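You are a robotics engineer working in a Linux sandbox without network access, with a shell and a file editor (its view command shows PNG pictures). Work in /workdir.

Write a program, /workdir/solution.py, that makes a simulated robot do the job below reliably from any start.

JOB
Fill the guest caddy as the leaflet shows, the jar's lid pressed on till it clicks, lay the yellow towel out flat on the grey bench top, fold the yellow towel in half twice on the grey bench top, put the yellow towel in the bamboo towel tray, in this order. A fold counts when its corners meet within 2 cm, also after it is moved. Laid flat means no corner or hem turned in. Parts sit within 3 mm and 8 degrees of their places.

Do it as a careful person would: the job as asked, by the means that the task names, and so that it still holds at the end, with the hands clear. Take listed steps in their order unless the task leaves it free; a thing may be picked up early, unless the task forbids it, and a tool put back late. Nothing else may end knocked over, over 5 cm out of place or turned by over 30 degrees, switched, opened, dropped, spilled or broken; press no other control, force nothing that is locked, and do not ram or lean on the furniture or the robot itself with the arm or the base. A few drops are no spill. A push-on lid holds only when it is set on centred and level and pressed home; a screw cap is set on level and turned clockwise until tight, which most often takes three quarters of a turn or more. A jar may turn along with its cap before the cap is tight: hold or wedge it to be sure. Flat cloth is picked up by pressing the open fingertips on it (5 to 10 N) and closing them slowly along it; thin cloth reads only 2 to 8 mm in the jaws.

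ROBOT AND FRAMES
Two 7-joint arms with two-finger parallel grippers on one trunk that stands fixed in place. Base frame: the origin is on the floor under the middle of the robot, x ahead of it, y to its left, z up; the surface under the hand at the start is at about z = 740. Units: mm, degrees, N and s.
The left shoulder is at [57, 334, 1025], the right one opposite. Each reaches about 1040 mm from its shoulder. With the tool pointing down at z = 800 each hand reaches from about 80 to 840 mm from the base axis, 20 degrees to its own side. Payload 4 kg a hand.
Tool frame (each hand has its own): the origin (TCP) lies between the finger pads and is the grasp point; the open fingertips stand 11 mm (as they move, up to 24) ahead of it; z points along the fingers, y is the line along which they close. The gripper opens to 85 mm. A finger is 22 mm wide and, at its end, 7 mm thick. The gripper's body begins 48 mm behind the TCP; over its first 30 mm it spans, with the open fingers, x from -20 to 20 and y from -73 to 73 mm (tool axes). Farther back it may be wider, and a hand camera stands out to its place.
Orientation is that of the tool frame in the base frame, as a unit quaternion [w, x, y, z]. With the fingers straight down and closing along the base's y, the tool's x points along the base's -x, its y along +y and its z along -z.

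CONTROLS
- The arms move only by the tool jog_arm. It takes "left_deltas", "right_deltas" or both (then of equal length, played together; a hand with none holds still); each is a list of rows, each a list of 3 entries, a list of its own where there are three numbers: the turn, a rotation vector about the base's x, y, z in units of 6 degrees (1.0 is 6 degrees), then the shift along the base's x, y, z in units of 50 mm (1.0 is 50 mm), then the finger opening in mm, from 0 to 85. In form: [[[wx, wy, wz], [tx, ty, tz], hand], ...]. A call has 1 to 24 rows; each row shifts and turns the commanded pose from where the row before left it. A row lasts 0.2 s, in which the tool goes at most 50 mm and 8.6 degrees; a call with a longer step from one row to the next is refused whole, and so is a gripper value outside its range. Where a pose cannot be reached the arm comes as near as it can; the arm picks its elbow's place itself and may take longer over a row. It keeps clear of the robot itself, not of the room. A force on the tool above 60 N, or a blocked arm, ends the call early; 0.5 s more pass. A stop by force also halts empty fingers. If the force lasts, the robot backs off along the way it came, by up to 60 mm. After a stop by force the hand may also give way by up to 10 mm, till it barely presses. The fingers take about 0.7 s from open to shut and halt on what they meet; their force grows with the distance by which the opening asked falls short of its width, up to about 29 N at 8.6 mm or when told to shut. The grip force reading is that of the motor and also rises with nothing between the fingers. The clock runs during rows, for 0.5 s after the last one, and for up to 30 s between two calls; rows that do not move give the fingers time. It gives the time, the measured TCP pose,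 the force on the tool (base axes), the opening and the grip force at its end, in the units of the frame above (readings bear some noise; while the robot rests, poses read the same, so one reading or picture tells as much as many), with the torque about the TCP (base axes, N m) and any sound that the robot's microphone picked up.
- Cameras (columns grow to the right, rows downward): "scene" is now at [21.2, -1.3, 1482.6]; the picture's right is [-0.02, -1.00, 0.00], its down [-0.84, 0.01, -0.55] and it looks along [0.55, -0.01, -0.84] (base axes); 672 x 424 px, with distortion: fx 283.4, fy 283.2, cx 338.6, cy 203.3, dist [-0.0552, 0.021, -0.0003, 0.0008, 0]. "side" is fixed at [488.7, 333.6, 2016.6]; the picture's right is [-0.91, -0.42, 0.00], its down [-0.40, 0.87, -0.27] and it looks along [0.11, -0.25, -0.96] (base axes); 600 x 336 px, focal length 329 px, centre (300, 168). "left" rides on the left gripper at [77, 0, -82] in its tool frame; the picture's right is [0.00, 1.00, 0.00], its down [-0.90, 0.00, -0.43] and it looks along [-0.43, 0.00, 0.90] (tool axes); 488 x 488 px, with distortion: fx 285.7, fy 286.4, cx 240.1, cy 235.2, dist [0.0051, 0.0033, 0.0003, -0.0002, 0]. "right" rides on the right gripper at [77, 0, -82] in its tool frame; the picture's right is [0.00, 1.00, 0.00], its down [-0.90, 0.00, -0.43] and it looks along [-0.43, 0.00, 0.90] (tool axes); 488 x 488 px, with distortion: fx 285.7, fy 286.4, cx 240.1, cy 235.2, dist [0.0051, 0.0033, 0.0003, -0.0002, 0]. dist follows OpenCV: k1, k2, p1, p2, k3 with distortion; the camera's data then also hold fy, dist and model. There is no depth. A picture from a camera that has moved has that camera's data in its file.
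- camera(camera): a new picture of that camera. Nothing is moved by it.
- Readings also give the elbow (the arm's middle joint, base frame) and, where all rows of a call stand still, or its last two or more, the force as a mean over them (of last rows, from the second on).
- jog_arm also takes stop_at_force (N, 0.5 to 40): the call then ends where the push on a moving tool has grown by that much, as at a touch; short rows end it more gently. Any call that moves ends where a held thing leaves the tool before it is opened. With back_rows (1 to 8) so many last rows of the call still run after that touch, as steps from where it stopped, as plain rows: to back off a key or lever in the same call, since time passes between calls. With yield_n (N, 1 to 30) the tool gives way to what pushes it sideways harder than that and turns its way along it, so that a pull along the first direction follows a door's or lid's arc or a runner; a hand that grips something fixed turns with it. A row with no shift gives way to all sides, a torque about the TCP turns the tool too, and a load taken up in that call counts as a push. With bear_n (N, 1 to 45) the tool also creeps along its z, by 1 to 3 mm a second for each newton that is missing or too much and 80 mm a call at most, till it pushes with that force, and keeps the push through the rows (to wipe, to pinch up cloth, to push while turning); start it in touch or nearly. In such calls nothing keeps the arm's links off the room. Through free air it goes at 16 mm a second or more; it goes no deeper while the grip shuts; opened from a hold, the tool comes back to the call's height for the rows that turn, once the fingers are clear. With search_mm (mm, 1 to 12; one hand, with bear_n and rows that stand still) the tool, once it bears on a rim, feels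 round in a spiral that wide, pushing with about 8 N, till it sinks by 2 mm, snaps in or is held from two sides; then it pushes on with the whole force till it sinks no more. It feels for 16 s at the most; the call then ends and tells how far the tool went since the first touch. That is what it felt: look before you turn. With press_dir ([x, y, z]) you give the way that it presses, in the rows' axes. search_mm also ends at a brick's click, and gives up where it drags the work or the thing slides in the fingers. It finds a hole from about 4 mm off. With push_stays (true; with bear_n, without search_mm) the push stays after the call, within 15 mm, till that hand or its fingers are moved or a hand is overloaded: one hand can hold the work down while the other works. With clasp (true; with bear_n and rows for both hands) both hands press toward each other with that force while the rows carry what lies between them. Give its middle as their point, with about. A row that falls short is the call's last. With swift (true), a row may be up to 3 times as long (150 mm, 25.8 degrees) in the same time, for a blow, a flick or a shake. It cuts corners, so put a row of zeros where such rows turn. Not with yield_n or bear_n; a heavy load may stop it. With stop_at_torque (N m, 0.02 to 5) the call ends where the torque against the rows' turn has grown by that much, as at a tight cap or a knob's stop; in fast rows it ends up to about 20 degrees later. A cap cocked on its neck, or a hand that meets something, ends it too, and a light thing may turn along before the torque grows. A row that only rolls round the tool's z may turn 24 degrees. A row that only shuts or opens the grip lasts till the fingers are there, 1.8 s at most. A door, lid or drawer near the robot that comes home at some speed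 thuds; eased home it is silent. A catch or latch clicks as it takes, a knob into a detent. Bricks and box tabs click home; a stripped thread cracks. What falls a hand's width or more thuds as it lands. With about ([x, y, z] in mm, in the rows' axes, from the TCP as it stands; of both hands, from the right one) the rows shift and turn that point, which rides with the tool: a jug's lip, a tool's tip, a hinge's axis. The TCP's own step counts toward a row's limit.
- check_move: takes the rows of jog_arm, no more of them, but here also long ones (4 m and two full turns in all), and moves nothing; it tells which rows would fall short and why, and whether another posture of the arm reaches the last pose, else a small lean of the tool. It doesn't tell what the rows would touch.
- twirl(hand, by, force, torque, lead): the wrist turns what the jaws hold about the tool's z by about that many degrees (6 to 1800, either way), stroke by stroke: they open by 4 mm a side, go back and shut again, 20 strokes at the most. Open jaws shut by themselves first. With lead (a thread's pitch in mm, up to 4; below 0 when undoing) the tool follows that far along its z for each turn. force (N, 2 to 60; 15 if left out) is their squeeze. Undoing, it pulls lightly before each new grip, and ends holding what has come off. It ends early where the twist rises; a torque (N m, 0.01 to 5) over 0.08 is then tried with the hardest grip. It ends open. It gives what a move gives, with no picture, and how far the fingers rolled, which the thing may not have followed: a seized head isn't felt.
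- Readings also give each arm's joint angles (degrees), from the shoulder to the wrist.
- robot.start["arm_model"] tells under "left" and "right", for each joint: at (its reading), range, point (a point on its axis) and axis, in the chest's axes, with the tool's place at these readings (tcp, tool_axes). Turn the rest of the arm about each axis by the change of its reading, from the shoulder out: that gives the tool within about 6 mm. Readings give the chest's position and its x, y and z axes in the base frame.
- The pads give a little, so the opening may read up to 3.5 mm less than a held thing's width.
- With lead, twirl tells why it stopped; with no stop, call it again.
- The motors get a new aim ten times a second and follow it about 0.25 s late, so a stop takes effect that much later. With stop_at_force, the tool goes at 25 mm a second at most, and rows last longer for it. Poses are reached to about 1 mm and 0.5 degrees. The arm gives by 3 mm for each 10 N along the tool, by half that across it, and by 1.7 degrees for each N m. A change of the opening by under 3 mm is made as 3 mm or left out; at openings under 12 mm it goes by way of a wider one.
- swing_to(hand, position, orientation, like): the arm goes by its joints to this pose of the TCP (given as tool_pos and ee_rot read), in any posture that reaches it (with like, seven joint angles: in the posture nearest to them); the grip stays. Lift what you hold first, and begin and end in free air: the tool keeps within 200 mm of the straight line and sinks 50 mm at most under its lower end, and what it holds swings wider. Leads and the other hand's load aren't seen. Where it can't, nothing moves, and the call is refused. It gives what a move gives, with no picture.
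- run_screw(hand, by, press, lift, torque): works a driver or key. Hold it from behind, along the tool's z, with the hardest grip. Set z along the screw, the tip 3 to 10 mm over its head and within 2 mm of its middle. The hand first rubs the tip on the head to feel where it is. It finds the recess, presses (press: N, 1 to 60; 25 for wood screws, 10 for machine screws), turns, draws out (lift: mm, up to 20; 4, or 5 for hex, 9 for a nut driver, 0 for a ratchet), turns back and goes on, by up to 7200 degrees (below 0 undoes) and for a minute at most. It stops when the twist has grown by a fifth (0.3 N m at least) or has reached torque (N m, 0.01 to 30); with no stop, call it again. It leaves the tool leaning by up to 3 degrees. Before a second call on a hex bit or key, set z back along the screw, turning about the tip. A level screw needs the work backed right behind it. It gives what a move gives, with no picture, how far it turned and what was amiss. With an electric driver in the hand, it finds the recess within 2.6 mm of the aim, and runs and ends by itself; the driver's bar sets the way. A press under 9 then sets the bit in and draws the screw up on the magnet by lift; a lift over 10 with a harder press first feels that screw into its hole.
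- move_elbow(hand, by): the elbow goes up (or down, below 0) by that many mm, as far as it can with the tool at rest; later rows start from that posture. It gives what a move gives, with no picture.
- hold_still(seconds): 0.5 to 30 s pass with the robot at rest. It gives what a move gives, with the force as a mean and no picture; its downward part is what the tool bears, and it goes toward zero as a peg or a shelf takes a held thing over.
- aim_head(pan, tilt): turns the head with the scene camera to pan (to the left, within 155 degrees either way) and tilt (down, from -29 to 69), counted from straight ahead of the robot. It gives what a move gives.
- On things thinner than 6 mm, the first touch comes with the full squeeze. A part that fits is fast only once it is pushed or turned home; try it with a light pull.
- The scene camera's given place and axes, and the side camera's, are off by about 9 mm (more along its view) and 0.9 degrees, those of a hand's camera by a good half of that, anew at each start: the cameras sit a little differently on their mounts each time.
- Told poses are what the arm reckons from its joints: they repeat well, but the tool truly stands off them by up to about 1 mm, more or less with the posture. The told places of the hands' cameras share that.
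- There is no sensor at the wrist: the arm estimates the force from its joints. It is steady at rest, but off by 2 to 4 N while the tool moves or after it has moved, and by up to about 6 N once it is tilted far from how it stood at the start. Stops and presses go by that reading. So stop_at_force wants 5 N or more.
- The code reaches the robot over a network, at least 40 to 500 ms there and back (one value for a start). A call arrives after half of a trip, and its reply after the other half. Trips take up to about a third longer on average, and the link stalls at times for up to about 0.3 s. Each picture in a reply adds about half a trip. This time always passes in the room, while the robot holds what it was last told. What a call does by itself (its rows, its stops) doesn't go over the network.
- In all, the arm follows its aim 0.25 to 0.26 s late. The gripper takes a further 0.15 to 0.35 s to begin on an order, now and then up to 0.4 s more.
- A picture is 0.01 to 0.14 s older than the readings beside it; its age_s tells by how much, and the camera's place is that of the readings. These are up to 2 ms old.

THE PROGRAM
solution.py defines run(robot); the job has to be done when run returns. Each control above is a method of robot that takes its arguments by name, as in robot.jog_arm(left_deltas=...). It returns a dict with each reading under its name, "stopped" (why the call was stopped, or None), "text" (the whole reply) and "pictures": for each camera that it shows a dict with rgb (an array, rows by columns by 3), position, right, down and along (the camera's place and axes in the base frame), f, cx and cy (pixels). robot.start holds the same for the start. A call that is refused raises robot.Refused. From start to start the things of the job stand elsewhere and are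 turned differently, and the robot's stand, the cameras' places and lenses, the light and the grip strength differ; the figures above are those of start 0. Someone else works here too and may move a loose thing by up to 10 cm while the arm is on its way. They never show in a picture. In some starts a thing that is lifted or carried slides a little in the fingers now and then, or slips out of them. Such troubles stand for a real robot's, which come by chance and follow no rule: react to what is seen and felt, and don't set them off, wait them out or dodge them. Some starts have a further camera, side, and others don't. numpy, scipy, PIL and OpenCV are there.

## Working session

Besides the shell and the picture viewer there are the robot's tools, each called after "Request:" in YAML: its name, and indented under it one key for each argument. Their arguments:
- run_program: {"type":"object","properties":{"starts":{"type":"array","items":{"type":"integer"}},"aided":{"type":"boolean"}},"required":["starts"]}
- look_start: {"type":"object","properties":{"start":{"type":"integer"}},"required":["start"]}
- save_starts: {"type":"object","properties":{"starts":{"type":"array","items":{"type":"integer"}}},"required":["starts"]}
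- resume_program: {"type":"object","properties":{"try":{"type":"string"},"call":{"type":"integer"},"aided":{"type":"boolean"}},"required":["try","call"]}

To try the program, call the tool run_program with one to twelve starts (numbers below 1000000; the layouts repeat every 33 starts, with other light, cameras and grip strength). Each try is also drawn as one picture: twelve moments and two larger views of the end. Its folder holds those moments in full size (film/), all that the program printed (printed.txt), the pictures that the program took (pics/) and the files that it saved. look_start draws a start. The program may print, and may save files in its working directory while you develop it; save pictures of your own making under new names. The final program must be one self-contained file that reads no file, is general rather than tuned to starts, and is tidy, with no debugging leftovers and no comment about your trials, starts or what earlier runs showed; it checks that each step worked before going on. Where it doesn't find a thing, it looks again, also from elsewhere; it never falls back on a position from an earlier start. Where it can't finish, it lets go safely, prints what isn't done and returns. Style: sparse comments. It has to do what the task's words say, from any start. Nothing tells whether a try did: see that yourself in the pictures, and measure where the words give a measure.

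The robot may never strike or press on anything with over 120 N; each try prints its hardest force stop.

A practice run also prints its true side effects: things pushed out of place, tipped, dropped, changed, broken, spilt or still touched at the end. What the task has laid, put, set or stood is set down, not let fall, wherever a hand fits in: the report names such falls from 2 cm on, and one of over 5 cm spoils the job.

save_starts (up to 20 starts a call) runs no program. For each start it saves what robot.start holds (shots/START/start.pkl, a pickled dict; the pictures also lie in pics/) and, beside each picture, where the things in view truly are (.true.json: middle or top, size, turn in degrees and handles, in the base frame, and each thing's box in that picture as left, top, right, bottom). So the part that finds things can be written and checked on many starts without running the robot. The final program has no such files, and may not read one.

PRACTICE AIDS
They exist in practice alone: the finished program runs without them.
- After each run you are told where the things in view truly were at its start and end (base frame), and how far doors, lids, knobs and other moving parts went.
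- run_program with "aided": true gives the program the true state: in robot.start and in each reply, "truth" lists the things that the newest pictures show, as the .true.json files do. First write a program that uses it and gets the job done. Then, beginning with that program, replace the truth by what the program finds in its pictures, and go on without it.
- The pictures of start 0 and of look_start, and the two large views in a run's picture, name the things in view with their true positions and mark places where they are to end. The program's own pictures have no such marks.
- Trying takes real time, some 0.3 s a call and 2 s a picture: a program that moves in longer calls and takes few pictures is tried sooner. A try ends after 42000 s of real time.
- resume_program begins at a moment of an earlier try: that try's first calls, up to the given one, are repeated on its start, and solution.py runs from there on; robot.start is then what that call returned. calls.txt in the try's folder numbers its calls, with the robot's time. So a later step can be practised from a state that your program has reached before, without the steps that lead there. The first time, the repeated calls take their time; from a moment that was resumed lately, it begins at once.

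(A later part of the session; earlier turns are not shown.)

```bash
cd /workdir; for d in runs/076_*; do echo == $d; grep -E 'OFFS|leaves|SCORE fold2|^LAY' $d/log.txt | cut -c1-150; done
```

```text
== runs/076_start1025
  > leaves 0 0.0 14.3 False
OFFS L -12.3 +12.1 +0.0 R -9.5 +11.6 +5.0 yaw 0.4
SCORE fold2 t 328.8 open 0.28 top 776.0 spread 17 pairs [2, 6] [[443, -17, 743], [438, -14, 759], [443, 0, 752], [441, 0, 743]]
== runs/076_start1026
  > leaves 0 0.0 11.3 False
OFFS L -14.2 +9.5 +2.0 R -8.5 +5.0 +4.0 yaw 0.2
SCORE fold2 t 294.8 open 0.28 top 776.0 spread 21 pairs [2, 14] [[443, -58, 743], [429, -60, 758], [436, -40, 750], [437, -42, 744]]
LAY slid    -14+10 +1, -16+11 +7, -10 -9+16, S21 L1 [-345   63  743] top 775.0 tray [ 630. -500.] -90.0
LAY pinched -14+10 +1, -17+10 +7, -11 -9+16, S20 L1 [-340   62  743] top 794.0 tray [ 630. -500.] -90.0
LAY lifted  -13+11 +0, -16+11 +5, -14 -7+13, S19 L1 [-179   67  743] top 889.0 tray [ 630. -500.] -90.0
LAY laid     -5+11 +4,  -8+12+10,  -5 -9+17, S21 L1 [-77  65 749] top 811.0 tray [ 630. -500.] -90.0
LAY free     -5+11 +4,  -8+12+10,  -4-10+17, S22 L1 [-77  65 749] top 775.0 tray [ 630. -500.] -90.0
LAY sq0      -5+11 +4,  -7+12+10,  -3-10+17, S22 L1 [-92  80 749] top 774.0 tray [ 630. -500.] -90.0
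LAY sq1      -4+10 +4,  -7+10+10,  -4 -8+17, S18 L1 [-99  86 749] top 774.0 tray [ 630. -500.] -90.0
LAY sq2      -1 +7 +3,  -3 +7 +9,  -6 -6+18, S14 L1 [-102   89  749] top 774.0 tray [ 628. -497.] -90.0
== runs/076_start1028
  > leaves 0 0.0 19.3 False
OFFS L -7.8 +16.5 +4.0 R -5.3 +14.6 +4.0 yaw 1.1
  > leaves 1 -0.7 14.3 False
OFFS L -14.8 +11.4 +5.0 R -7.0 +11.0 +5.0 yaw -0.9
SCORE fold2 t 309.1 open 0.28 top 773.0 spread 19 pairs [3, 10] [[450, -12, 743], [441, -8, 759], [448, 7, 750], [445, 6, 745]]
LAY slid    -14+12 +2, -13+15 +8, -10 -2+16, S20 L1 [-353   68  743] top 771.0 tray [ 630. -450.] -90.0
LAY pinched -14+12 +2, -13+15 +8,  -9 -1+16, S20 L1 [-350   67  743] top 801.0 tray [ 630. -450.] -90.0
LAY lifted  -13+13 +1, -12+16 +6, -15 -1+13, S20 L1 [-189   67  743] top 892.0 tray [ 630. -450.] -90.0
LAY laid     +3+15 +3,  +5+18 +8,  +2 +0+17, S19 L1 [-97  64 749] top 815.0 tray [ 630. -450.] -90.0
LAY free     +3+15 +3,  +5+18 +8,  +2 +0+17, S19 L1 [-97  64 749] top 774.0 tray [ 630. -450.] -90.0
LAY sq0      +3+14 +2,  +7+16 +8,  +3 +0+17, S17 L1 [-114   80  749] top 772.0 tray [ 630. -450.] -90.0
LAY sq1      +5 +9 +0, +10 +9 +7,  +3 +0+23, S13 L1 [-120   87  749] top 775.0 tray [ 630. -450.] -90.0
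LAY sq2      +5 +8 +0,  +9 +8 +6,  +0 +4+25, S12 L1 [-121   88  749] top 782.0 tray [ 630. -450.] -90.0
== runs/076_start1031
  > leaves 0 0.0 11.3 False
OFFS L -8.6 +11.1 +7.0 R -8.3 +8.9 +7.0 yaw 2.5
SCORE fold2 t 498.8 open 0.28 top 771.0 spread 23 pairs [6, 14] [[436, -2, 743], [422, -7, 771], [429, 13, 753], [435, 12, 749]]
LAY slid     -9+12 +6, -14+10+10,  -8-13+29, S25 L1 [-86 298 743] top 772.0 tray [ 630. -450.] -90.0
LAY pinched  -9+11 +7, -14 +9+11,  -8-14+30, S25 L1 [-83 296 743] top 806.0 tray [ 630. -450.] -90.0
== runs/076_start1034
  > leaves 0 0.0 13.3 False
OFFS L -13.9 +11.1 +4.0 R -1.9 +9.7 +4.0 yaw 1.0
SCORE fold2 t 471.6 open 0.27 top 773.0 spread 17 pairs [5, 8] [[441, -11, 743], [433, -9, 764], [434, 0, 753], [435, 5, 747]]
LAY slid    -14+10 +4, -12 +5+10,  -9 -3+21, S17 L1 [-358   70  743] top 773.0 tray [ 630. -450.] -90.0
LAY pinched -14+11 +4, -12 +5+10,  -9 -4+20, S18 L1 [-350   68  743] top 798.0 tray [ 630. -450.] -90.0
LAY lifted  -14+11 +1, -14 +6 +7, -18 -3+15, S18 L1 [-191   62  743] top 893.0 tray [ 630. -450.] -90.0
LAY laid    +13+20 +3, +13+16+10, +11 +2+20, S24 L1 [-107   55  749] top 813.0 tray [ 630. -450.] -90.0
LAY free    +13+20 +3, +12+16+10, +11 +2+20, S24 L1 [-106   55  749] top 781.0 tray [ 630. -450.] -90.0
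== runs/076_start1037
  > leaves 0 0.0 15.3 False
OFFS L -11.9 +13.7 +0.0 R -7.1 +12.1 +3.0 yaw 1.3
SCORE fold2 t 376.9 open 0.28 top 777.0 spread 20 pairs [8, 13] [[444, -8, 743], [436, -6, 761], [429, 5, 752], [442, 9, 743]]
LAY slid    -10+14 +0, -20 +4 +9,  -7 -3+18, S20 L1 [-85 297 743] top 776.0 tray [ 630. -450.] -90.0
LAY pinched -11+12 +0, -20 +2 +9,  -7 -3+17, S20 L1 [-84 290 743] top 789.0 tray [ 630. -450.] -90.0
LAY lifted  -11+12 +0, -19 +3 +9,  -7 +2+17, S19 L1 [-85 149 743] top 861.0 tray [ 630. -450.] -90.0
LAY laid     -7 +6 +3, -16 -8+10,  -4 -8+19, S18 L1 [-86  71 749] top 810.0 tray [ 630. -450.] -90.0
LAY free     -8 +6 +2, -17 -8+10,  -7-12+18, S19 L1 [-86  70 749] top 783.0 tray [ 630. -450.] -90.0
LAY sq0      -8 +6 +2, -17 -9+10,  -6-12+18, S19 L1 [-100   85  749] top 782.0 tray [ 630. -450.] -90.0
LAY sq1      -7 +5 +2, -16 -7+10,  -7-11+19, S17 L1 [-105   91  749] top 782.0 tray [ 630. -450.] -90.0
LAY sq2      -6 +4 +1, -15 -6 +9, -10 -8+24, S16 L1 [-106   92  749] top 783.0 tray [ 627. -446.] -90.0
== runs/076_start1039
  > leaves 0 0.0 13.3 False
OFFS L -4.0 +10.7 +5.0 R -0.6 +9.4 +5.0 yaw 0.4
SCORE fold2 t 322.6 open 0.28 top 776.0 spread 16 pairs [2, 8] [[495, -106, 743], [487, -106, 758], [500, -97, 754], [498, -96, 748]]
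LAY slid     -4+10 +5,  -2+10+11,  -7 -5+16, S16 L1 [-90 298 743] top 776.0 tray [ 680. -550.] -90.0
LAY pinched  -4+10 +5,  -2+11+11,  -6 -5+16, S16 L1 [-89 299 743] top 786.0 tray [ 680. -550.] -90.0
LAY lifted   -3+11 +5,  -1+11+11,  -5 -1+16, S13 L1 [-85 170 743] top 853.0 tray [ 680. -550.] -90.0
LAY laid     +0 +5 +6,  +5 +5+12,  +1 -9+17, S15 L1 [-86  84 749] top 812.0 tray [ 680. -550.] -90.0
LAY free     -1 +6 +6,  +5 +6+12,  +0-10+17, S17 L1 [-86  83 749] top 784.0 tray [ 680. -550.] -90.0
LAY sq0      +3 +2 +6,  +7 +1+12,  -1 -9+17, S13 L1 [-100   95  749] top 783.0 tray [ 680. -550.] -90.0
LAY sq1      +5 +1 +5,  +8 +0+11,  -7 -5+15, S16 L1 [-102   96  749] top 783.0 tray [ 680. -550.] -90.0
LAY sq2      +5 +0 +5,  +8 +0+11, -14 -4+20, S22 L1 [-101   97  749] top 783.0 tray [ 678. -548.] -90.0
== runs/076_start1040
  > leaves 0 0.0 8.3 False
OFFS L -8.5 +5.0 +6.0 R +0.5 +2.8 +6.0 yaw 0.2
  > leaves 1 0.52 10.3 False
OFFS L -10.2 +7.5 +5.0 R +1.0 +5.6 +6.0 yaw 0.9
SCORE fold2 t 318.6 open 0.28 top 776.0 spread 19 pairs [1, 13] [[454, -103, 743], [441, -106, 758], [451, -90, 754], [450, -91, 747]]
LAY slid    -10 +8 +4, -10 +9+10, -10 -9+15, S18 L1 [-359   73  743] top 775.0 tray [ 630. -550.] -90.0
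LAY pinched -11 +8 +4, -11 +9+10, -10 -9+15, S18 L1 [-355   72  743] top 800.0 tray [ 630. -550.] -90.0
LAY lifted  -11 +7 +3, -12 +8 +9, -16-11+13, S19 L1 [-192   63  743] top 890.0 tray [ 630. -550.] -90.0
LAY laid     -2 +9 +6,  -2+11+12, -10-10+16, S22 L1 [-94  64 749] top 811.0 tray [ 630. -550.] -90.0
LAY free     -2 +9 +6,  -3+11+12, -10-10+16, S22 L1 [-91  64 749] top 777.0 tray [ 630. -550.] -90.0
LAY sq0      -1 +9 +6,  -2+11+12,  -9-10+16, S22 L1 [-105   80  749] top 778.0 tray [ 630. -550.] -90.0
LAY sq1      -1 +9 +6,  -1 +9+12, -10-10+16, S21 L1 [-110   87  749] top 778.0 tray [ 630. -550.] -90.0
LAY sq2      +0 +7 +5,  +0 +7+12, -11 -6+13, S17 L1 [-110   89  749] top 778.0 tray [ 627. -547.] -90.0
== runs/076_start1044
  > leaves 0 0.0 11.3 False
OFFS L -6.9 +8.6 +8.0 R -1.1 +8.9 +9.0 yaw 2.7
SCORE fold2 t 304.1 open 0.28 top 772.0 spread 22 pairs [6, 11] [[438, -11, 743], [419, -12, 760], [432, 3, 755], [437, 0, 750]]
LAY slid     -7+10 +8, -12+10+12, -17-10+17, S22 L1 [-349   71  743] top 771.0 tray [ 630. -450.] -90.0
LAY pinched  -6+10 +7, -12+10+12, -16-11+17, S23 L1 [-347   71  743] top 801.0 tray [ 630. -450.] -90.0
LAY lifted   -7 +9 +5, -14 +9 +8, -22-10+11, S24 L1 [-180   68  743] top 901.0 tray [ 630. -450.] -90.0
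LAY laid     -3 +8 +7,  -9 +9+12, -18-14+16, S27 L1 [-81  68 749] top 820.0 tray [ 630. -450.] -90.0
LAY free     -3 +8 +7,  -9 +9+12, -18-14+16, S27 L1 [-77  69 749] top 777.0 tray [ 630. -450.] -90.0
LAY sq0      -4 +8 +7,  -9 +9+12, -18-14+16, S26 L1 [-93  84 749] top 777.0 tray [ 630. -450.] -90.0
LAY sq1      -2 +6 +8,  -8 +6+12, -21-12+14, S26 L1 [-98  90 749] top 778.0 tray [ 630. -450.] -90.0
LAY sq2      -1 +5 +7,  -7 +5+12, -22 -8+10, S25 L1 [-99  91 749] top 778.0 tray [ 628. -447.] -90.0
== runs/076_start1047
  > leaves 0 0.0 16.3 False
OFFS L +0.0 +15.3 +7.0 R -7.5 +14.2 +6.0 yaw 4.4
  > leaves 1 -0.37 14.3 False
OFFS L -1.8 +11.9 +7.0 R -2.7 +11.4 +6.0 yaw 2.9
SCORE fold2 t 349.6 open 0.28 top 773.0 spread 14 pairs [1, 5] [[430, 35, 743], [431, 36, 760], [439, 46, 754], [434, 47, 748]]
LAY slid     -3+13 +5,  +2+15+11,  +1 +1+18, S15 L1 [-97 297 743] top 773.0 tray [ 630. -400.] -90.0
LAY pinched  -3+12 +5,  +2+14+11,  +1 +1+17, S14 L1 [-93 300 743] top 786.0 tray [ 630. -400.] -90.0
LAY lifted   +1 +8 +6,  +6+11+10,  +6 +3+17, S13 L1 [-91 162 743] top 857.0 tray [ 630. -400.] -90.0
LAY laid     +4 +2 +6, +10 +6+11,  +9 -4+18, S12 L1 [-88  84 749] top 807.0 tray [ 630. -400.] -90.0
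LAY free     +4 +2 +6, +10 +6+11,  +7 -5+18, S12 L1 [-89  84 749] top 782.0 tray [ 630. -400.] -90.0
LAY sq0      +4 +1 +5, +13 +0+11,  +5 -3+18, S13 L1 [-101   96  749] top 779.0 tray [ 630. -400.] -90.0
LAY sq1      +5 +1 +5, +13 +1+11,  +0 +0+17, S13 L1 [-103   96  749] top 778.0 tray [ 630. -400.] -90.0
LAY sq2      +5 +1 +5, +12 +0+10,  -3 +0+15, S15 L1 [-103   96  749] top 778.0 tray [ 629. -398.] -90.0
== runs/076_start1050
  > leaves 0 0.0 6.3 False
OFFS L -10.7 +4.6 +8.0 R +1.3 +3.4 +7.0 yaw 0.2
  > leaves 1 0.74 12.3 False
OFFS L -4.4 +10.3 +7.0 R -1.6 +9.7 +7.0 yaw 2.6
SCORE fold2 t 324.4 open 0.28 top 772.0 spread 15 pairs [2, 7] [[432, -64, 743], [425, -64, 760], [435, -53, 756], [433, -53, 750]]
LAY slid     -4+11 +7,  -3+12+13,  -5 -4+17, S16 L1 [-358   71  743] top 771.0 tray [ 630. -500.] -90.0
LAY pinched  -5+10 +7,  -4+11+13,  -5 -4+17, S15 L1 [-352   71  743] top 800.0 tray [ 630. -500.] -90.0
LAY lifted   -5+10 +6,  -6+11+11, -15 -6+15, S19 L1 [-188   71  743] top 901.0 tray [ 630. -500.] -90.0
LAY laid     -3+11 +7,  -5+11+13, -14 -9+15, S23 L1 [-85  71 749] top 821.0 tray [ 630. -500.] -90.0
LAY free     -2+11 +7,  -5+11+13, -14 -9+15, S23 L1 [-85  71 749] top 776.0 tray [ 630. -500.] -90.0
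LAY sq0      -3+10 +8,  -6+10+13, -14 -8+15, S21 L1 [-97  86 749] top 775.0 tray [ 630. -500.] -90.0
LAY sq1      -1 +8 +7,  -4 +8+13, -17 -6+14, S21 L1 [-98  89 749] top 776.0 tray [ 628. -498.] -90.0
LAY sq2      +0 +7 +6,  -2 +7+12, -17 -5+14, S21 L1 [-100   90  749] top 777.0 tray [ 624. -492.] -90.0
== runs/076_start1053
  > leaves 0 0.0 17.3 False
OFFS L +9.6 +16.7 +6.0 R +1.2 +15.0 +6.0 yaw 3.7
  > leaves 1 -0.48 13.3 False
OFFS L +2.3 +11.1 +7.0 R +7.3 +10.8 +6.0 yaw 2.8
SCORE fold2 t 395.1 open 0.28 top 771.0 spread 19 pairs [3, 9] [[432, 96, 743], [424, 93, 760], [438, 106, 756], [440, 104, 750]]
LAY slid     +2+11 +7,  +0+12+13,  -5 -7+17, S20 L1 [-99 299 743] top 771.0 tray [ 630. -350.] -90.0
LAY pinched  +2+11 +6,  -1+12+12,  -4 -6+17, S18 L1 [-102  296  743] top 785.0 tray [ 630. -350.] -90.0
LAY lifted   +2+12 +2,  -1+14 +7,  -3 +1+17, S14 L1 [-98 143 743] top 856.0 tray [ 630. -350.] -90.0
LAY laid     +2+13 +7,  +0+14+13,  -4 -2+16, S16 L1 [-97  62 749] top 814.0 tray [ 630. -350.] -90.0
LAY free     +1+13 +7,  -1+14+13,  -5 -2+16, S16 L1 [-97  62 749] top 781.0 tray [ 630. -350.] -90.0
LAY sq0      +2+13 +7,  +0+15+13,  -4 -2+16, S17 L1 [-113   78  749] top 780.0 tray [ 630. -350.] -90.0
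LAY sq1      +3+11 +7,  +1+11+13,  -3 -3+16, S15 L1 [-118   85  749] top 778.0 tray [ 630. -350.] -90.0
LAY sq2      +4+11 +7,  +1+11+13,  -3 -3+16, S16 L1 [-118   85  749] top 777.0 tray [ 629. -348.] -90.0
```

```bash
cd /workdir; ls -la --time-style=full-iso runs/076_start1031 | head; ls dev/p*; cat dev/p55*.py
```

```text
total 1540
drwxr-xr-x   4 agent agent    4096 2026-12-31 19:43:36.908484477 +0000 .
drwxr-xr-x 221 agent agent   12288 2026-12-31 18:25:37.372694630 +0000 ..
-rw-r--r--   1 agent agent    3795 1970-01-01 00:00:00.000000000 +0000 calls.txt
drwxr-xr-x   2 agent agent    4096 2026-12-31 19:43:36.864484479 +0000 film
-rw-r--r--   1 agent agent 1384243 1970-01-01 00:00:00.000000000 +0000 film.png
-rw-r--r--   1 agent agent   34715 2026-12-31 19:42:16.992488066 +0000 log.txt
drwxr-xr-x   2 agent agent    4096 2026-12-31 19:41:23.908601213 +0000 pics
-rw-r--r--   1 agent agent     201 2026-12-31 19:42:16.996488066 +0000 printed.txt
-rw-r--r--   1 agent agent  118486 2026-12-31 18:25:35.332158239 +0000 solution.py
dev/p10_core.py
dev/p20_vision.py
dev/p25_bench.py
dev/p30_parts.py
dev/p35_caddy.py
dev/p40_outline.py
dev/p50_cloth.py
dev/p55_towel.py
dev/p90_main.py
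dev/pick.py
dev/prof.py


# ---------------------------------------------------------------- the towel

PATIENCE = 950.0
HEM_RANGE = 35.0, 140.0
SKEW, BERTH_YAW, LEAF_OFFSET = 39.0, -36.0, 13.0
HALVED_DEPTH, SHORTFALL = 198.0, 28.0


class TowelWork(Fingers):
    def __init__(self, rig, caddy):
        super().__init__(rig)
        self.caddy, (self.left, self.right) = caddy, rig.hands
        self.tray = self.tip = self.shortfall = None
        self.lane = rig.bench.middle - 130
        self.deadline = rig.state["time_s"] + PATIENCE
        rig.obstacles = [(FULL_CADDY, caddy)]

    @property
    def bench(self):
        return self.rig.bench

    def at(self, x, y):
        """A point so far in from the bench's front edge and to the left of the free lane's middle."""
        return vec(self.bench.front + x, self.lane + y)

    # ---- looking

    def find_tray(self):
        places = [self.bench.at(*place) for place in ((420, -420), (300, -380), (400, -250))]
        for place in ([self.tray.p] if self.tray else []) + places:
            views = [self.right.look_at(place, -40, 0, 400), self.glance(self.right, self.at(280, 15), -90, 470)]
            sighting = search(BAMBOO, views, standing(0, 0, self.bench.z))
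            if self.tray:
                sighting = best_of([sighting, fit(BAMBOO, self.tray, views)])
            report("tray", BAMBOO, sighting)
            if sighting.merit > 0.42 and sighting.seen > 0.65:
                self.tray = standing(*sighting.pose.p, wrap(sighting.pose.yaw, 180))
                return views
        raise Trouble("the towel tray was not found")

    def prepare(self):
        """Finds the tray and picks the lane between it and the caddy."""
        self.left.park()
        self.rig.resurvey(self.find_tray())
        low, high = self.tray.apply(BAMBOO.points)[:, 1].max(), self.caddy.apply(CADDY.points)[:, 1].min()
        self.lane = min((low + high) / 2, low + TOWEL_SHORT / 2 + 60)

    def glance(self, hand, centre, yaw, height):
        eye = vec(centre, self.bench.z + height)
        poses = [hand.eased(Pose(eye + back * unit(self.at(250, 0) - centre) @ np.eye(2, 3) - 15 * toward(yaw), facing(yaw + aside, -8)))
                 for back in (0, 70, 140) for aside in (0, 25, -25, 50, -50)]
        hand.travel(next((pose for pose in poses if hand.route(pose)[0] < 6), poses[0]), grip=85)
        view = hand.look()
        view.hide(self.caddy.apply(FULL_CADDY.solids[1]))
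        return view

    def survey(self, hand, centre, yaw, height, thickness=3.0, whole=True, glare=240):
        """The towel's outline; more pictures are taken where it is missing or runs out of sight.

        Where the bench shows brighter than glare, the tray would pass for the towel and is left out."""
        views, elsewhere = [], [self.at(*place) for place in ((380, 100), (200, -200), (150, 200))]
        while True:
            views.append(self.glance(hand, centre, yaw, height))
            if views[-1].grey(self.bench).max() > glare:
                views[-1].hide(self.tray.apply(BAMBOO.points), 6)
            outline = see_towel(views, self.bench, self.bench.z + thickness, [self.tray.apply(BAMBOO.points), self.caddy.apply(FULL_CADDY.points)])
            note(views[-1], outline)
            if outline is None:
                if not elsewhere:
                    raise Trouble("the towel was not found")
                centre, height = elsewhere.pop(0), 400
            elif whole and outline.blind.any() and len(views) < 3:
                centre = (outline.rim[outline.blind].mean(0) * 2 + outline.middle) / 3
            else:
                return outline

    def measure(self, centre, yaw, height, thickness):
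        """The outline of a folded towel that lies clear of the tray."""
        return self.survey(self.right, centre, yaw, height, thickness, whole=False, glare=0)

    # ---- laying it flat

    def abreast(self, stations, span, inward, y=0.0):
        """A path for two corners side by side; inward is the left one's, and the right one's mirrors it."""
        return lambda hold: [hold.pinch.spot(self.at(x, y + hold.hand.side * (span + more) / 2), height, hold.hand.side * inward)
                             for x, height, more in stations]

    @staticmethod
    def on_corner(corner, creased):
        """The pinches that may take a corner, best first."""
        sides = (-1, 1) if norm(corner.sides[0]) > min(60, norm(corner.sides[1])) else (1, -1)
        return [Pinch.across(corner)] * creased + [Pinch.on_hem(corner, side) for side in sides]

    def take_corner(self, hand, path, corners):
        try:
            self.pinch(path, *[{hand: pinch} for corner in corners for pinch in self.on_corner(corner, True)], tries=1)
        except Missed:
            self.release(hand)
            self.pinch(path, *[{hand: pinch} for corner in corners for pinch in self.on_corner(corner, False)])

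    def trail(self, corners):
        """Lifts the towel by one of the corners and lays it in a line behind the right hand; gives the opposite corner."""
        end = vec(self.bench.front + 100, self.bench.middle - 470)
        lines = [heading(self.bench.at(x, 0)[:2] - end) for x in range(150, 400, 20)]
        line = max(lines, key=lambda line: min(norm(end + 540 * flat(line) - self.caddy.p[:2]), 190) + line / 90)

        def path(hold):
            return [Spot(hold.pinch.p, 150, hold.pinch.along),
                    *[hold.pinch.spot(end + run * flat(line), height, line) for run, height in ((490, 500), (255, 255), (30, 30), (0, 14))]]

        self.take_corner(self.right, path, corners)
        for again in (False, True):
            self.carry(path, slice(again, 2), step=40)
            if again:
                self.shake(45 * Z)
            self.rig.wait(1)
            self.carry(path, slice(2, None))
            held, seen = self.holds[self.right].place, self.survey(self.left, end + 390 * flat(line), 70, 330, whole=False)
            tip = max(seen.corners, key=lambda c: norm(c.p - held), default=None)
            report("tip", tip and (tip.p, round(tip.angle), round(norm(tip.p - held))))
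            if tip and norm(tip.p - held) > 380:
                return tip
            self.tip = tip and tip.p
            self.left.park()
        raise Trouble("the towel was not held by a corner")

    def lay_diagonal(self, tip):
        """With one corner held, takes the opposite one and lays the diagonal so that the other two show."""
        span = np.hypot(TOWEL_SHORT, TOWEL_LONG) - 12
        path = self.abreast([(220, 200, -20), (280, 310, -15), (280, 310, 0), (440, 270, 0), (400, 205, 0), (300, 170, 0),
                             (230, 150, 0), (100, 35, 0), (70, 14, 0)], span, -90, -20)
        self.take_corner(self.left, path, [tip])
        self.carry(path, slice(2))
        self.carry(self.abreast([(280, 310, 45)], span, -90, -20), step=3, stop_at_force=5)
        report("span", norm(self.holds[self.left].place - self.holds[self.right].place))
        self.carry(path, slice(2, 3))
        self.shake(45 * Z)
        self.carry(path, slice(3, 4))
        self.rig.wait(1)
        self.carry(path, slice(4, None), step=25)

    def lay_flat(self, pinches, away, shaken=False):
        """Hangs the towel by a short hem and lays it down along the lane."""
        stations = ([(200, 200, -25), (80, 420, -15), (30, 400, -4), (65, 335, -4), (420, 60, -4), (495, 14, -4)] if away else
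                    [(250, 220, -25), (470, 410, -15), (505, 395, -4), (475, 335, -4), (125, 60, -4), (55, 14, -4)])
        path = self.abreast(stations, TOWEL_SHORT, -135 if away else -45)
        self.pinch(path, pinches)
        self.carry(path, slice(2))
        if shaken:
            self.shake(35 * Z)
        self.carry(path, slice(2, 3))
        self.rig.wait(1)
        self.carry(path, slice(3, None), step=25)
        self.release(*self.rig.hands)

    def open_up(self, outline, attempt):
        """From any heap to a towel that lies roughly flat."""
        def promise(corner):
            if self.tip is not None:
                return -norm(corner.p - self.tip)
            return norm(corner.p - outline.middle) - 2 * max(0, abs(corner.angle - 85) - 15)

        corners = sorted(outline.corners, key=promise, reverse=True)
        if not corners:
            raise Trouble("the towel shows no corner")
        first, self.tip = attempt % 2 * (self.tip is None), None
        tip = self.trail((corners[first:] + corners)[:3])
        self.tip = None
        self.lay_diagonal(tip)
        self.release(self.right)
        outline = self.survey(self.right, self.at(220, -20), -60, 400, whole=False)
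        self.lay_flat({self.right: self.on_peak(outline, self.holds[self.left].place)}, away=True)
        self.tip = self.at(100, -TOWEL_SHORT / 2)

    @staticmethod
    def on_peak(outline, held):
        """The pinch for the other end of the short hem that is held, whose tip may be tucked under."""
        peaks = [c for c in outline.corners if 215 < norm(c.p - held) < 310 and abs(c.angle - 90) < 25 and c.p[0] > held[0] + 100]
        report("peaks", [c.p - held for c in peaks])
        if peaks:
            return Pinch.on_hem(max(peaks, key=lambda c: c.p[1]), 1)
        rim = outline.rim[(np.abs(np.linalg.norm(outline.rim - held, axis=1) - 255) < 65) & (outline.rim[:, 0] > held[0] + 100)]
        if not len(rim):
            raise Trouble("no third corner showed")
        tip = rim[(rim @ flat(15)).argmax()]
        blunt = Corner(tip, heading(held - tip) + 45, 90, None)
        tucked = np.clip(275 - norm(tip - held), 0, 50)
        report("blunt", tip - held)
        return Pinch.on_hem(blunt, 1)._replace(corner=blunt._replace(p=tip + tucked * unit(tip - held)))

    def lay_again(self, hems):
        a, b = max(hems, key=lambda hem: min(norm(hem[0].sides[1]), norm(hem[1].sides[0])))
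        away, self.tip = a.p[1] < b.p[1], None
        first, second = (self.right, self.left) if away else (self.left, self.right)
        self.lay_flat({first: Pinch.on_hem(a, 1), second: Pinch.on_hem(b, -1)}, away, shaken=True)

    def smooth(self, quad):
        """Drags the towel by its near or its far corners, whichever have more room; that pulls it straight."""
        near = quad.points[:, 0].mean() > self.bench.front + np.mean(HEM_RANGE) + TOWEL_LONG / 2 - 10
        x = HEM_RANGE[0] + 24 if near else HEM_RANGE[1] + TOWEL_LONG - 24
        strokes = {}
        for hand, i in zip(self.rig.hands, (1, 2) if near else (0, 3)):
            inward = quad.corners[i].inward if quad.corners[i] else quad.yaw + 225 + 90 * i
            strokes[hand] = quad.points[i] + 34 * flat(inward), self.at(x, hand.side * (TOWEL_SHORT / 2 - 21))
        self.drag(strokes)

    def spread(self):
        """Works on the towel till it lies flat and face up in the lane; gives its corners."""
        smoothed = laid = opened = 0
        while True:
            self.left.park()
            outline = self.survey(self.right, self.at(280, 15), -90, 470)
            quad = outline.quad()
            slack = np.array([TOWEL_LONG, TOWEL_SHORT] * 2) - quad.sides
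            astray = quad.points.mean(0) - self.at(np.mean(HEM_RANGE) + TOWEL_LONG / 2, 0)
            report("quad", quad.points.round().astype(int).tolist(), [int(bool(c)) for c in quad.corners], round(min(quad.gap, 999)), slack.round(), astray.round(), round(quad.yaw), round(outline.area / TOWEL_LONG / TOWEL_SHORT, 2))
            nearly = outline.area > 0.84 * TOWEL_LONG * TOWEL_SHORT and quad.sides[::2].mean() > 330
            face_down = nearly and outline.face_down(quad)
            if face_down:
                self.tip = quad.points[1]
            elif (all(quad.corners) and quad.gap < 7 + smoothed and slack.max() < 4 + 1.5 * smoothed and slack.min() > -15
                  and (np.abs(astray) < [75, 30]).all() and abs(quad.yaw) < 8):
                self.tip = None
                return quad
            smoothable = nearly and not face_down and smoothed < 1 + 2 * all(quad.corners)
            if not smoothable and self.rig.state["time_s"] > self.deadline:
                raise Trouble("the towel could not be laid flat")
            try:
                if smoothable:
                    smoothed += 1
                    self.smooth(quad)
                elif outline.short_hems() and not face_down and laid < 2:
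                    smoothed, laid = 0, laid + 1
                    self.lay_again(outline.short_hems())
                else:
                    smoothed, laid, opened = 0, 0, opened + 1
                    self.open_up(outline, (opened - 1) // 2)
            except Trouble as trouble:
                report("Trouble", trouble)
                self.let_go()

    def let_go(self):
        """Lowers whatever is held onto the bench and opens the fingers."""
        full = [hold for hand, hold in self.holds.items() if hand.grip == 0 and hand.opening > THINNEST]
        if full:
            middle = np.mean([hold.place for hold in full], axis=0)
            aloft = max(hold.hand.pose.p[2] for hold in full) > self.bench.z + 80
            aside = (np.clip(middle, self.at(150, -50), self.at(250, 50)) - middle) * aloft
            self.rig.move({hold.hand: [hold.pose(Spot(hold.place + aside, 25, heading(hold.along)))] for hold in full},
                          may_stop=True, roughly=True)
        if self.holds:
            self.release(*self.holds)

    # ---- folding

    def first_fold(self, quad, berth):
        """Pinches and paths that lift the towel by its middle and lay it down halved, with its hems at the berth.

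        The skew of the pinches sets the upper leaf a little to the left, which the second fold takes back.
        Each unit of a landing's bias sets it about 7 mm further."""
        left, right = quad.points[:2].mean(0), quad.points[2:].mean(0)
        across = unit(left - right)
        yaw, half = heading(across) - 90, norm(left - right) / 2 - 14.5
        pinches = {hand: Pinch(middle - hand.side * (15 * across + flat(yaw)), yaw + SKEW, 3, 56, follow=False)
                   for hand, middle in zip(self.rig.hands, (left, right))}
        stations = ((140, 10, 130, 0.5, 0), (50, -30, 225, 1, 8), (-25, -30, 205, 1, 14), (-25, -30, 175, 1, 14), (35, -30, 160, 1, 6),
                    (75, -18, 140, 1, 0), (115, 6, 85, 0.5, 0), (177, 30, 14, 0, 0), (197, 30, 22, 0, 0), (217, 30, 60, 0, 0))

        def lift(hold):
            side = hold.hand.side * half
            between = (hold.pinch.p - side * across + berth.p[:2]) / 2 + side * flat((yaw + berth.yaw) / 2 + 90)
            return [Spot(hold.pinch.p, 70, yaw), Spot(hold.pinch.p, 205, yaw), Spot(between, 215, (yaw + berth.yaw) / 2, 25)]

        def landing(bias, hold):
            side, slack = hold.hand.side, max(0, 2 - 2 * bias)
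            return [Spot(berth.apply([x, y, 0])[:2] + side * (half - slack) * flat(berth.yaw + lag + 90),
                         height + 12 * (abs(bias) * (height > 200) - aloft * side * bias),
                         berth.yaw + lag - 20 - 12 * side * bias, 35 + aloft * (10 - 20 * bias))
                    for x, y, height, aloft, lag in stations]

        return pinches, lift, lambda bias: functools.partial(landing, bias)

    def second_fold(self, start, along, inset):
        """Pinches for the near right corner and the edge behind it, and their path for each goal of that corner."""
        ahead, behind = flat(along), flat(along - 90)
        manners = {self.left: (inset, 0, 48), self.right: (HALVED_DEPTH - 30, 8, 35)}
        pinches = {hand: Pinch(start + 32 * ahead + depth * behind, along, 6, 78, 5) for hand, (depth, _, _) in manners.items()}
        stations = ((220, 35, 0, 0), (158, 100, 0, 0), (128, 92, 0, 0), (118, 86, 0.8, -2), (83, 45, 1, -3), (70.5, 20, 1, -3),
                    (38, 170, 0.4, -3))

        def path(goal, hold):
            depth, higher, lean = manners[hold.hand]
            return [Spot(goal - short * ahead + (depth + aside) * behind, height + higher, along, tilt * lean)
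                    for short, height, tilt, aside in stations]

        return pinches, lambda goal: functools.partial(path, goal)

    def leaf_offset(self, berth):
        """How far the upper leaf lies to the left of the lower one, and whether its corner has curled; None if that is out of sight."""
        view = self.right.look()
        outline = see_towel([view], self.bench, self.bench.z + 4, [self.tray.apply(BAMBOO.points)])
        if outline is None or berth.inverse().apply(view.camera().p)[1] > -110:
            return None
        return outline.leaves(berth)

    def halve(self, quad):
        """Makes the first fold, landing it again till the leaves lie right; gives the left and the right end of the hems."""
        berth, bias = standing(*self.bench.at(135, -125), BERTH_YAW), 0.0
        pinches, lift, landing = self.first_fold(quad, berth)
        watching = {**pinches, self.right: pinches[self.right]._replace(twists=(90,))}

        def path(hold):
            return lift(hold) + landing(0)(hold)[2:]

        self.pinch(path, watching if self.plan(watching, path)[1] else pinches)
        self.carry(path, slice(4), step=30)
        for attempt in range(6):
            self.rig.wait(1)
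            self.carry(landing(bias), slice(3, 8), step=16)
            offset, curled = self.leaf_offset(berth) or (LEAF_OFFSET, False)
            report("leaves", attempt, round(bias, 2), round(offset, 1), curled)
            score("landed")
            if attempt == 5 or not curled and -2.5 - 0.7 * attempt <= offset - LEAF_OFFSET <= 3 + 0.3 * attempt:
                break
            wanted = np.clip(bias + (LEAF_OFFSET - offset) / 9 * (not curled), -1.5, 1.6)
            bias = next((b for b in np.linspace(wanted, bias, 4) if self.plan({}, landing(b))[0] < 12), bias)
            self.carry(landing(bias), slice(3), step=30)
        self.rig.play({hand: [(hand.pose, 24)] for hand in pinches})
        self.carry(landing(bias), slice(8, None), step=15)
        self.withdraw(*pinches)
        self.left.park()
        outline = self.measure(berth.apply([95, 20, 0])[:2], BERTH_YAW - 90, 330, 7)
        halved = outline.quad(BERTH_YAW)
        end, start = outline.span(halved.yaw)
        show("fold1", halved)
        report("span", end, start, round(norm(end - start), 1), quad.sides[1::2])
        if np.abs(halved.sides[::2] - HALVED_DEPTH - 4).max() > 22 or abs(norm(end - start) - quad.sides[1::2].mean()) > 28:
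            raise Trouble("the first fold went wrong")
        return end, start

    def left_end(self, end, along):
        """The hems' left end, which creeps while the other one is lifted, from the camera above it."""
        outline = see_towel([self.left.look()], self.bench, self.bench.z + 6, [])
        near = np.linalg.norm(outline.rim - end, axis=1) < 45 if outline else np.zeros(0, bool)
        if near.sum() < 40 or outline.blind[near].mean() > 0.3:
            return end - 5 * flat(along)
        axes = turn(Z, along)[:2, :2]
        return axes @ (outline.rim[near & ~outline.blind] @ axes).max(0)

    def quarter(self, end, start):
        """Makes the second fold; gives the corners of the folded towel."""
        along, ahead = heading(end - start), unit(end - start)
        for inset in (23, 38):
            pinches, path_to = self.second_fold(start, along, inset)
            self.pinch(path_to(end), pinches)
            if self.left.opening > TWO_LAYERS:
                break
            self.release(*pinches)
        else:
            raise Trouble("the pinch caught only the upper leaf")
        self.carry(path_to(end - 5 * ahead), slice(3), step=20)
        goal = self.left_end(end, along)
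        report("edge", goal, (goal - end) @ turn(Z, along - 90)[:2, :2])
        path = path_to(goal)
        self.carry(path, slice(3, 5), step=15)
        self.carry(path, slice(5, 6), step=10)
        # The leading finger stays while the other one draws back, then sweeps the turned-up edge over.
        self.rig.play({hand: [(hand.pose, 16)] for hand in pinches})
        self.rig.play({hand: [(hand.pose.shifted(-hold.along * (opening - 16) / 2), opening) for opening in (24, 36, 48, 60, 70, 70, 70)]
                       for hand, hold in self.holds.items()})
        self.rig.move({hand: [hand.eased(hand.pose.shifted(vec(run * ahead, rise))) for run, rise in ((45, 32), (70, 45))]
                       for hand in pinches}, step=8)
        self.carry(path, slice(6, None))
        self.holds.clear()
        self.left.park()
        yaw = along - 90
        outline = self.measure(goal - 60 * ahead + 85 * flat(yaw), yaw - 50, 230, 12)
        folded = outline.quad(yaw)
        show("fold2", folded)
        self.shortfall = outline.shortfall(folded)
        report("shortfall", round(self.shortfall))
        if np.abs(folded.sides - [HALVED_DEPTH + 5, TOWEL_SHORT / 2] * 2).max() > 35 or self.shortfall > SHORTFALL:
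            raise Trouble("the second fold went wrong")
        return folded

    def fold(self):
        quad = self.spread()
        score("flat")
        return self.quarter(*self.halve(quad))

    # ---- putting it away

    def bring_to_tray(self, quad):
        """Slides the folded towel in front of the tray."""
        start, goal = quad.points.mean(0), self.tray.apply([-270, 0, 0])[:2]
        goal[0] = max(goal[0], self.bench.front + 125)
        corner = vec(goal[0], min(start[1], goal[1] + 260))
        self.slide(self.right, start, quad.yaw, [((start + corner) / 2, (quad.yaw + self.tray.yaw) / 2),
                                                 *[(corner + t * (goal - corner), self.tray.yaw) for t in (0, 0.33, 0.67, 1)]], 16)
        return self.measure(goal + (10, 0), -30, 230, 12).quad(self.tray.yaw)

    def put_away(self, quad, over_rim):
        """Takes the folded towel by its far edge and draws it over the rim into the tray."""
        edge, back = quad.points[::3].mean(0), quad.yaw + 180
        stations = ((-170, 100), (-97, 115), (-42, 112), (0, 80), (35, 50), (51, 30))[2 * over_rim:]

        def path(_):
            return [Spot(edge + 50 * flat(back), 48 + 30 * over_rim, back),
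                    *[Spot(self.tray.apply([x, 0, 0])[:2], height, self.tray.yaw + 180) for x, height in stations]]

        self.pinch(path, {self.right: Pinch(edge + 25 * flat(back), back, 12 + 14 * over_rim, 66, 11)})
        self.carry(path, slice(3), step=15)
        self.carry(path, slice(3, None), step=12)
        self.release(self.right)

    def beyond_rim(self, outline):
        """How far outside the tray each point of an outline lies."""
        local = self.tray.inverse().apply(np.c_[outline.rim, np.full(len(outline.rim), self.bench.z)])[:, :2]
        report("in tray", local.min(0), local.max(0))
        return (np.abs(local) - BAMBOO.size[:2]).max(1)

    def stow(self, quad):
        over_rim = False
        self.find_tray()
        for _ in range(4):
            try:
                if not over_rim:
                    quad = self.bring_to_tray(quad)
                    show("slid", quad)
                self.put_away(quad, over_rim)
            except Trouble as trouble:
                report("Trouble", trouble)
                self.let_go()
            sighting = fit(BAMBOO, self.tray, [self.glance(self.right, self.tray.p[:2], -40, 300)], [10, 10, 0, 0, 0, 4],
                           (16, 12, 9, 6, 4, 3, 2, 1.5))
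            report("tray", BAMBOO, sighting)
            if sighting.support > 0.5:
                self.tray = sighting.pose
            outline = self.survey(self.right, self.tray.p[:2], -40, 300, 26, glare=np.inf)
            beyond = self.beyond_rim(outline)
            score("tray")
            if beyond.max() < 10:
                return
            quad, over_rim = outline.quad(self.tray.yaw), beyond.min() < 0
        raise Trouble("the towel is not all in the tray")
```

```bash
cd /workdir; cat dev/p50*.py
```

```text
# ---------------------------------------------------------------- handling cloth

LEANS = {0: 0, 16: 1.6, -16: 1.6, 30: 3, -30: 3}
HOVER = 130.0
THINNEST, TWO_LAYERS, THICKEST = 2.2, 5.0, 24.0
Spot = namedtuple("Spot", "p height along tilt", defaults=(0.0,))


class Missed(Trouble):
    """The fingers shut on nothing."""


def flat(degrees):
    return toward(degrees)[:2]


class Pinch(namedtuple("Pinch", "p along thickness opening dip follow force corner twists",
                       defaults=(3.0, 52.0, 0.0, True, 10.0, None, (90, -90)))):
    """Fingers that close on the line along, which points into the cloth; the outer one may dip to the bench beside it."""

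    @classmethod
    def on_hem(cls, corner, side):
        """A flat layer only gathers along a hem; side is -1 for the one clockwise of the corner's middle line."""
        along = corner.inward + side * corner.angle / 2
        return cls(corner.p + 31 * flat(along) + 11 * flat(along - 90 * side), along, corner=corner)

    @classmethod
    def across(cls, corner):
        """A corner that is creased already gathers across its middle line."""
        depth = np.clip(28 / np.tan(np.radians(corner.angle / 2)), 26, 60)
        return cls(corner.p + depth * flat(corner.inward), corner.inward + 90, 3, 36, 0, False, 7, corner)

    def spot(self, corner, height, inward):
        """Where the fingertips are when the pinched corner is at a place."""
        turned = inward - self.corner.inward
        return Spot(corner + turn(Z, turned)[:2, :2] @ (self.p - self.corner.p), height, self.along + turned)

    @property
    def sweep(self):
        """The hand follows its outer finger, so that the inner one keeps the rest of the towel in place."""
        return toward(self.along) * self.follow * (self.opening / 2 - 4)


class Hold:
    """A pinch, with the side that the hand faces and its lean about the closing line."""

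    def __init__(self, hand, pinch, twist, lean):
        self.hand, self.pinch, self.twist, self.lean = hand, pinch, twist, lean
        down = self.pose(Spot(pinch.p, pinch.thickness + 2, pinch.along), level=pinch.opening > 0)
        R = turn(toward(pinch.along + 90), -np.degrees(pinch.dip / (pinch.opening + 7))) @ down.R
        self.down = Pose(down.apply([0, 0, 24]) - 24 * R[:, 2] - pinch.dip / 2 * Z, R)

    def pose(self, spot, level=False):
        """The tool's pose with the fingertips at a spot; its tilt leans the wrist ahead."""
        R = turn(toward(spot.along + 90), spot.tilt) @ facing(spot.along + self.twist, self.lean)
        tips = vec(spot.p, self.hand.rig.bench.z + spot.height)
        pose = self.hand.eased(Pose(tips - 24 * R[:, 2], R), R[:, 1] if level else None)
        return pose.shifted(Z * 11 * np.abs(pose.R[2, :2]).sum())

    @property
    def place(self):
        return self.hand.pose.apply([0, 0, 24])[:2]

    @property
    def along(self):
        return self.hand.pose.R[:, 1] * -np.sign(self.twist)


class Fingers:
    """Pinches, carries and drags cloth. A path is a function that gives the spots for a hold."""

    def __init__(self, rig):
        self.rig, self.holds = rig, {}

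    def plan(self, pinches, path):
        """The cost of the best holds for the pinches, and those holds with their poses."""
        @functools.cache
        def option(hand, twist, lean):
            if hand in pinches:
                hold = Hold(hand, pinches[hand], twist, lean)
                poses = [hand.eased(hold.down.shifted(HOVER * Z)), hold.down, *map(hold.pose, path(hold))]
                strain, q, _ = hand.route(poses[0], poses[1:], heed=len(pinches) == 1)
            else:
                hold, q = self.holds[hand], hand.joints
                poses = [hand.pose, hand.pose, *map(hold.pose, path(hold))]
                track = hand.chain.follow(q, poses)
                strain = min(hand.strain(track), 9) if track else np.inf
            return strain, hold, poses, strain < 10 and [hand.chain.body(q) for q in hand.chain.stations(q, poses)]

        hands = [hand for hand in self.rig.hands[::-1] if hand in pinches or hand in self.holds]
        choices = itertools.product(*[[((twist, lean), cost) for twist in pinches[hand].twists for lean, cost in LEANS.items()]
                                      if hand in pinches else [((0, 0), 0)] for hand in hands])
        best, chosen = np.inf, None
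        for choice in sorted(choices, key=lambda choice: sum(cost for _, cost in choice)):
            cost = sum(cost for _, cost in choice)
            if cost >= best:
                break
            options = [option(hand, *manner) for hand, (manner, _) in zip(hands, choice)]
            if all(bodies for *_, bodies in options):
                gap = min(map(apart, options[0][3], options[1][3])) if len(hands) == 2 else np.inf
                cost += sum(strain for strain, *_ in options) + max(0, 30 - gap) / 5
                if gap > 12 and cost < best:
                    best, chosen = cost, [(hold, poses) for _, hold, poses, _ in options if hold.hand in pinches]
        return best, chosen

    def reach(self, path, *choices):
        """Sets the fingers down for the first choice of pinches that comes easily, else for the best one."""
        best, chosen = np.inf, None
        for rank, pinches in enumerate(choices):
            if best > 4 + 3 * rank:
                cost, holds = self.plan(pinches, path)
                if cost + 3 * rank < best:
                    best, chosen = cost + 3 * rank, holds
        if chosen is None:
            raise Trouble("the towel cannot be taken there")
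        report("plan", round(best, 1), [(h.hand.name, h.twist, h.lean, h.pinch.opening, h.pinch.p) for h, _ in chosen])
        for hold, poses in chosen:
            other = self.rig.other(hold.hand)
            if other not in self.holds and hold.hand.route(poses[0], poses[1:])[0] >= 10:
                other.park()
            hold.hand.travel(poses[0], poses[1:], grip=hold.pinch.opening)
            self.holds[hold.hand] = hold
        self.rig.move({hold.hand: [hold.down.shifted(30 * Z), hold.down] for hold, _ in chosen}, step=25)
        return [hold for hold, _ in chosen]

    def pinch(self, path, *choices, tries=2):
        holds = self.reach(path, *choices)
        steps, force = np.linspace(0, 1, 8), holds[0].pinch.force
        for attempt in range(tries):
            for hold in holds if attempt else ():
                hold.hand.shift(15 * Z, grip=10)
                hold.hand.move(hold.down.shifted(15 * Z), grip=hold.pinch.opening)
                hold.hand.move(hold.down)
            self.rig.play({hold.hand: [(hold.hand.pose, hold.pinch.opening)] * 3 for hold in holds}, bear_n=force, **PRESS)
            self.rig.play({hold.hand: [(hold.hand.pose.shifted(went * hold.pinch.sweep), hold.pinch.opening * (1 - shut))
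                                       for went, shut in zip([0, *steps, 1], [*steps, 1, 1])] for hold in holds},
                          bear_n=force, **PRESS)
            if self.rig.stopped or max(hold.hand.opening for hold in holds) > 17:
                self.rig.play({hold.hand: [(hold.hand.pose, hold.hand.opening * (1 - shut)) for shut in (*steps, 1)]
                               for hold in holds}, bear_n=force, **PRESS)
            report("pinched", [hold.hand.opening for hold in holds])
            if any(hold.hand.opening > THICKEST for hold in holds):
                self.release(*self.holds)
                raise Trouble("the pinch caught something else than the towel")
            holds = [hold for hold in holds if hold.hand.opening < THINNEST]
            if not holds:
                return
        raise Missed("the pinch caught no cloth")

    def carry(self, path, part=slice(None), step=35, **options):
        self.rig.move({hand: [hold.pose(spot) for spot in path(hold)[part]] for hand, hold in self.holds.items()},
                      step=step, **options)

    def shake(self, by):
        self.rig.play({hand: [(hand.pose.shifted(sign * by), 0) for sign in (1, -1, 1, -1, 0)] for hand in self.holds}, swift=True)

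    def release(self, *hands):
        """Undoes the pinch, so that the gathered cloth unrolls outward."""
        holds = [self.holds[hand] for hand in hands]
        ends = {hold: hold.hand.eased(hold.hand.pose.shifted(-norm(hold.pinch.sweep) * unit(hold.along * [1, 1, 0]))) for hold in holds}
        self.rig.play({hold.hand: [(hold.hand.pose.blend(end, t), 16 + t * (hold.pinch.opening - 16)) for t in np.linspace(0, 1, 6)]
                       for hold, end in ends.items()})
        self.withdraw(*hands)

    def withdraw(self, *hands):
        for hand in hands:
            self.holds.pop(hand, None)
        self.rig.move({hand: [hand.pose.shifted(30 * Z), hand.eased(hand.pose.shifted(HOVER * Z))] for hand in hands}, roughly=True)

    def drag(self, strokes, thickness=3.0):
        """Presses shut fingers on the cloth and slides it from one point to another."""
        def path(hold):
            return [Spot(p, thickness + 2, 0) for p in np.linspace(*strokes[hold.hand], 4)[1:]]

        self.reach(path, {hand: Pinch(start, 0, thickness, 0) for hand, (start, _) in strokes.items()})
        self.carry(path, step=10, bear_n=5, **PRESS)
        self.withdraw(*strokes)

    def slide(self, hand, start, along, stations, thickness):
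        """Presses open fingers on a folded cloth and slides it through stations of place and heading."""
        height = thickness - 8

        def path(_):
            return [Spot(place, height, turned) for place, turned in stations]

        hold, = self.reach(path, {hand: Pinch(start, along, thickness, 72, follow=False)})
        hand.stay(6, bear_n=7, **PRESS)
        height = hand.pose.p[2] - hold.down.p[2] + thickness + 2
        self.carry(path, step=12, bear_n=5, **PRESS)
        self.withdraw(hand)
```

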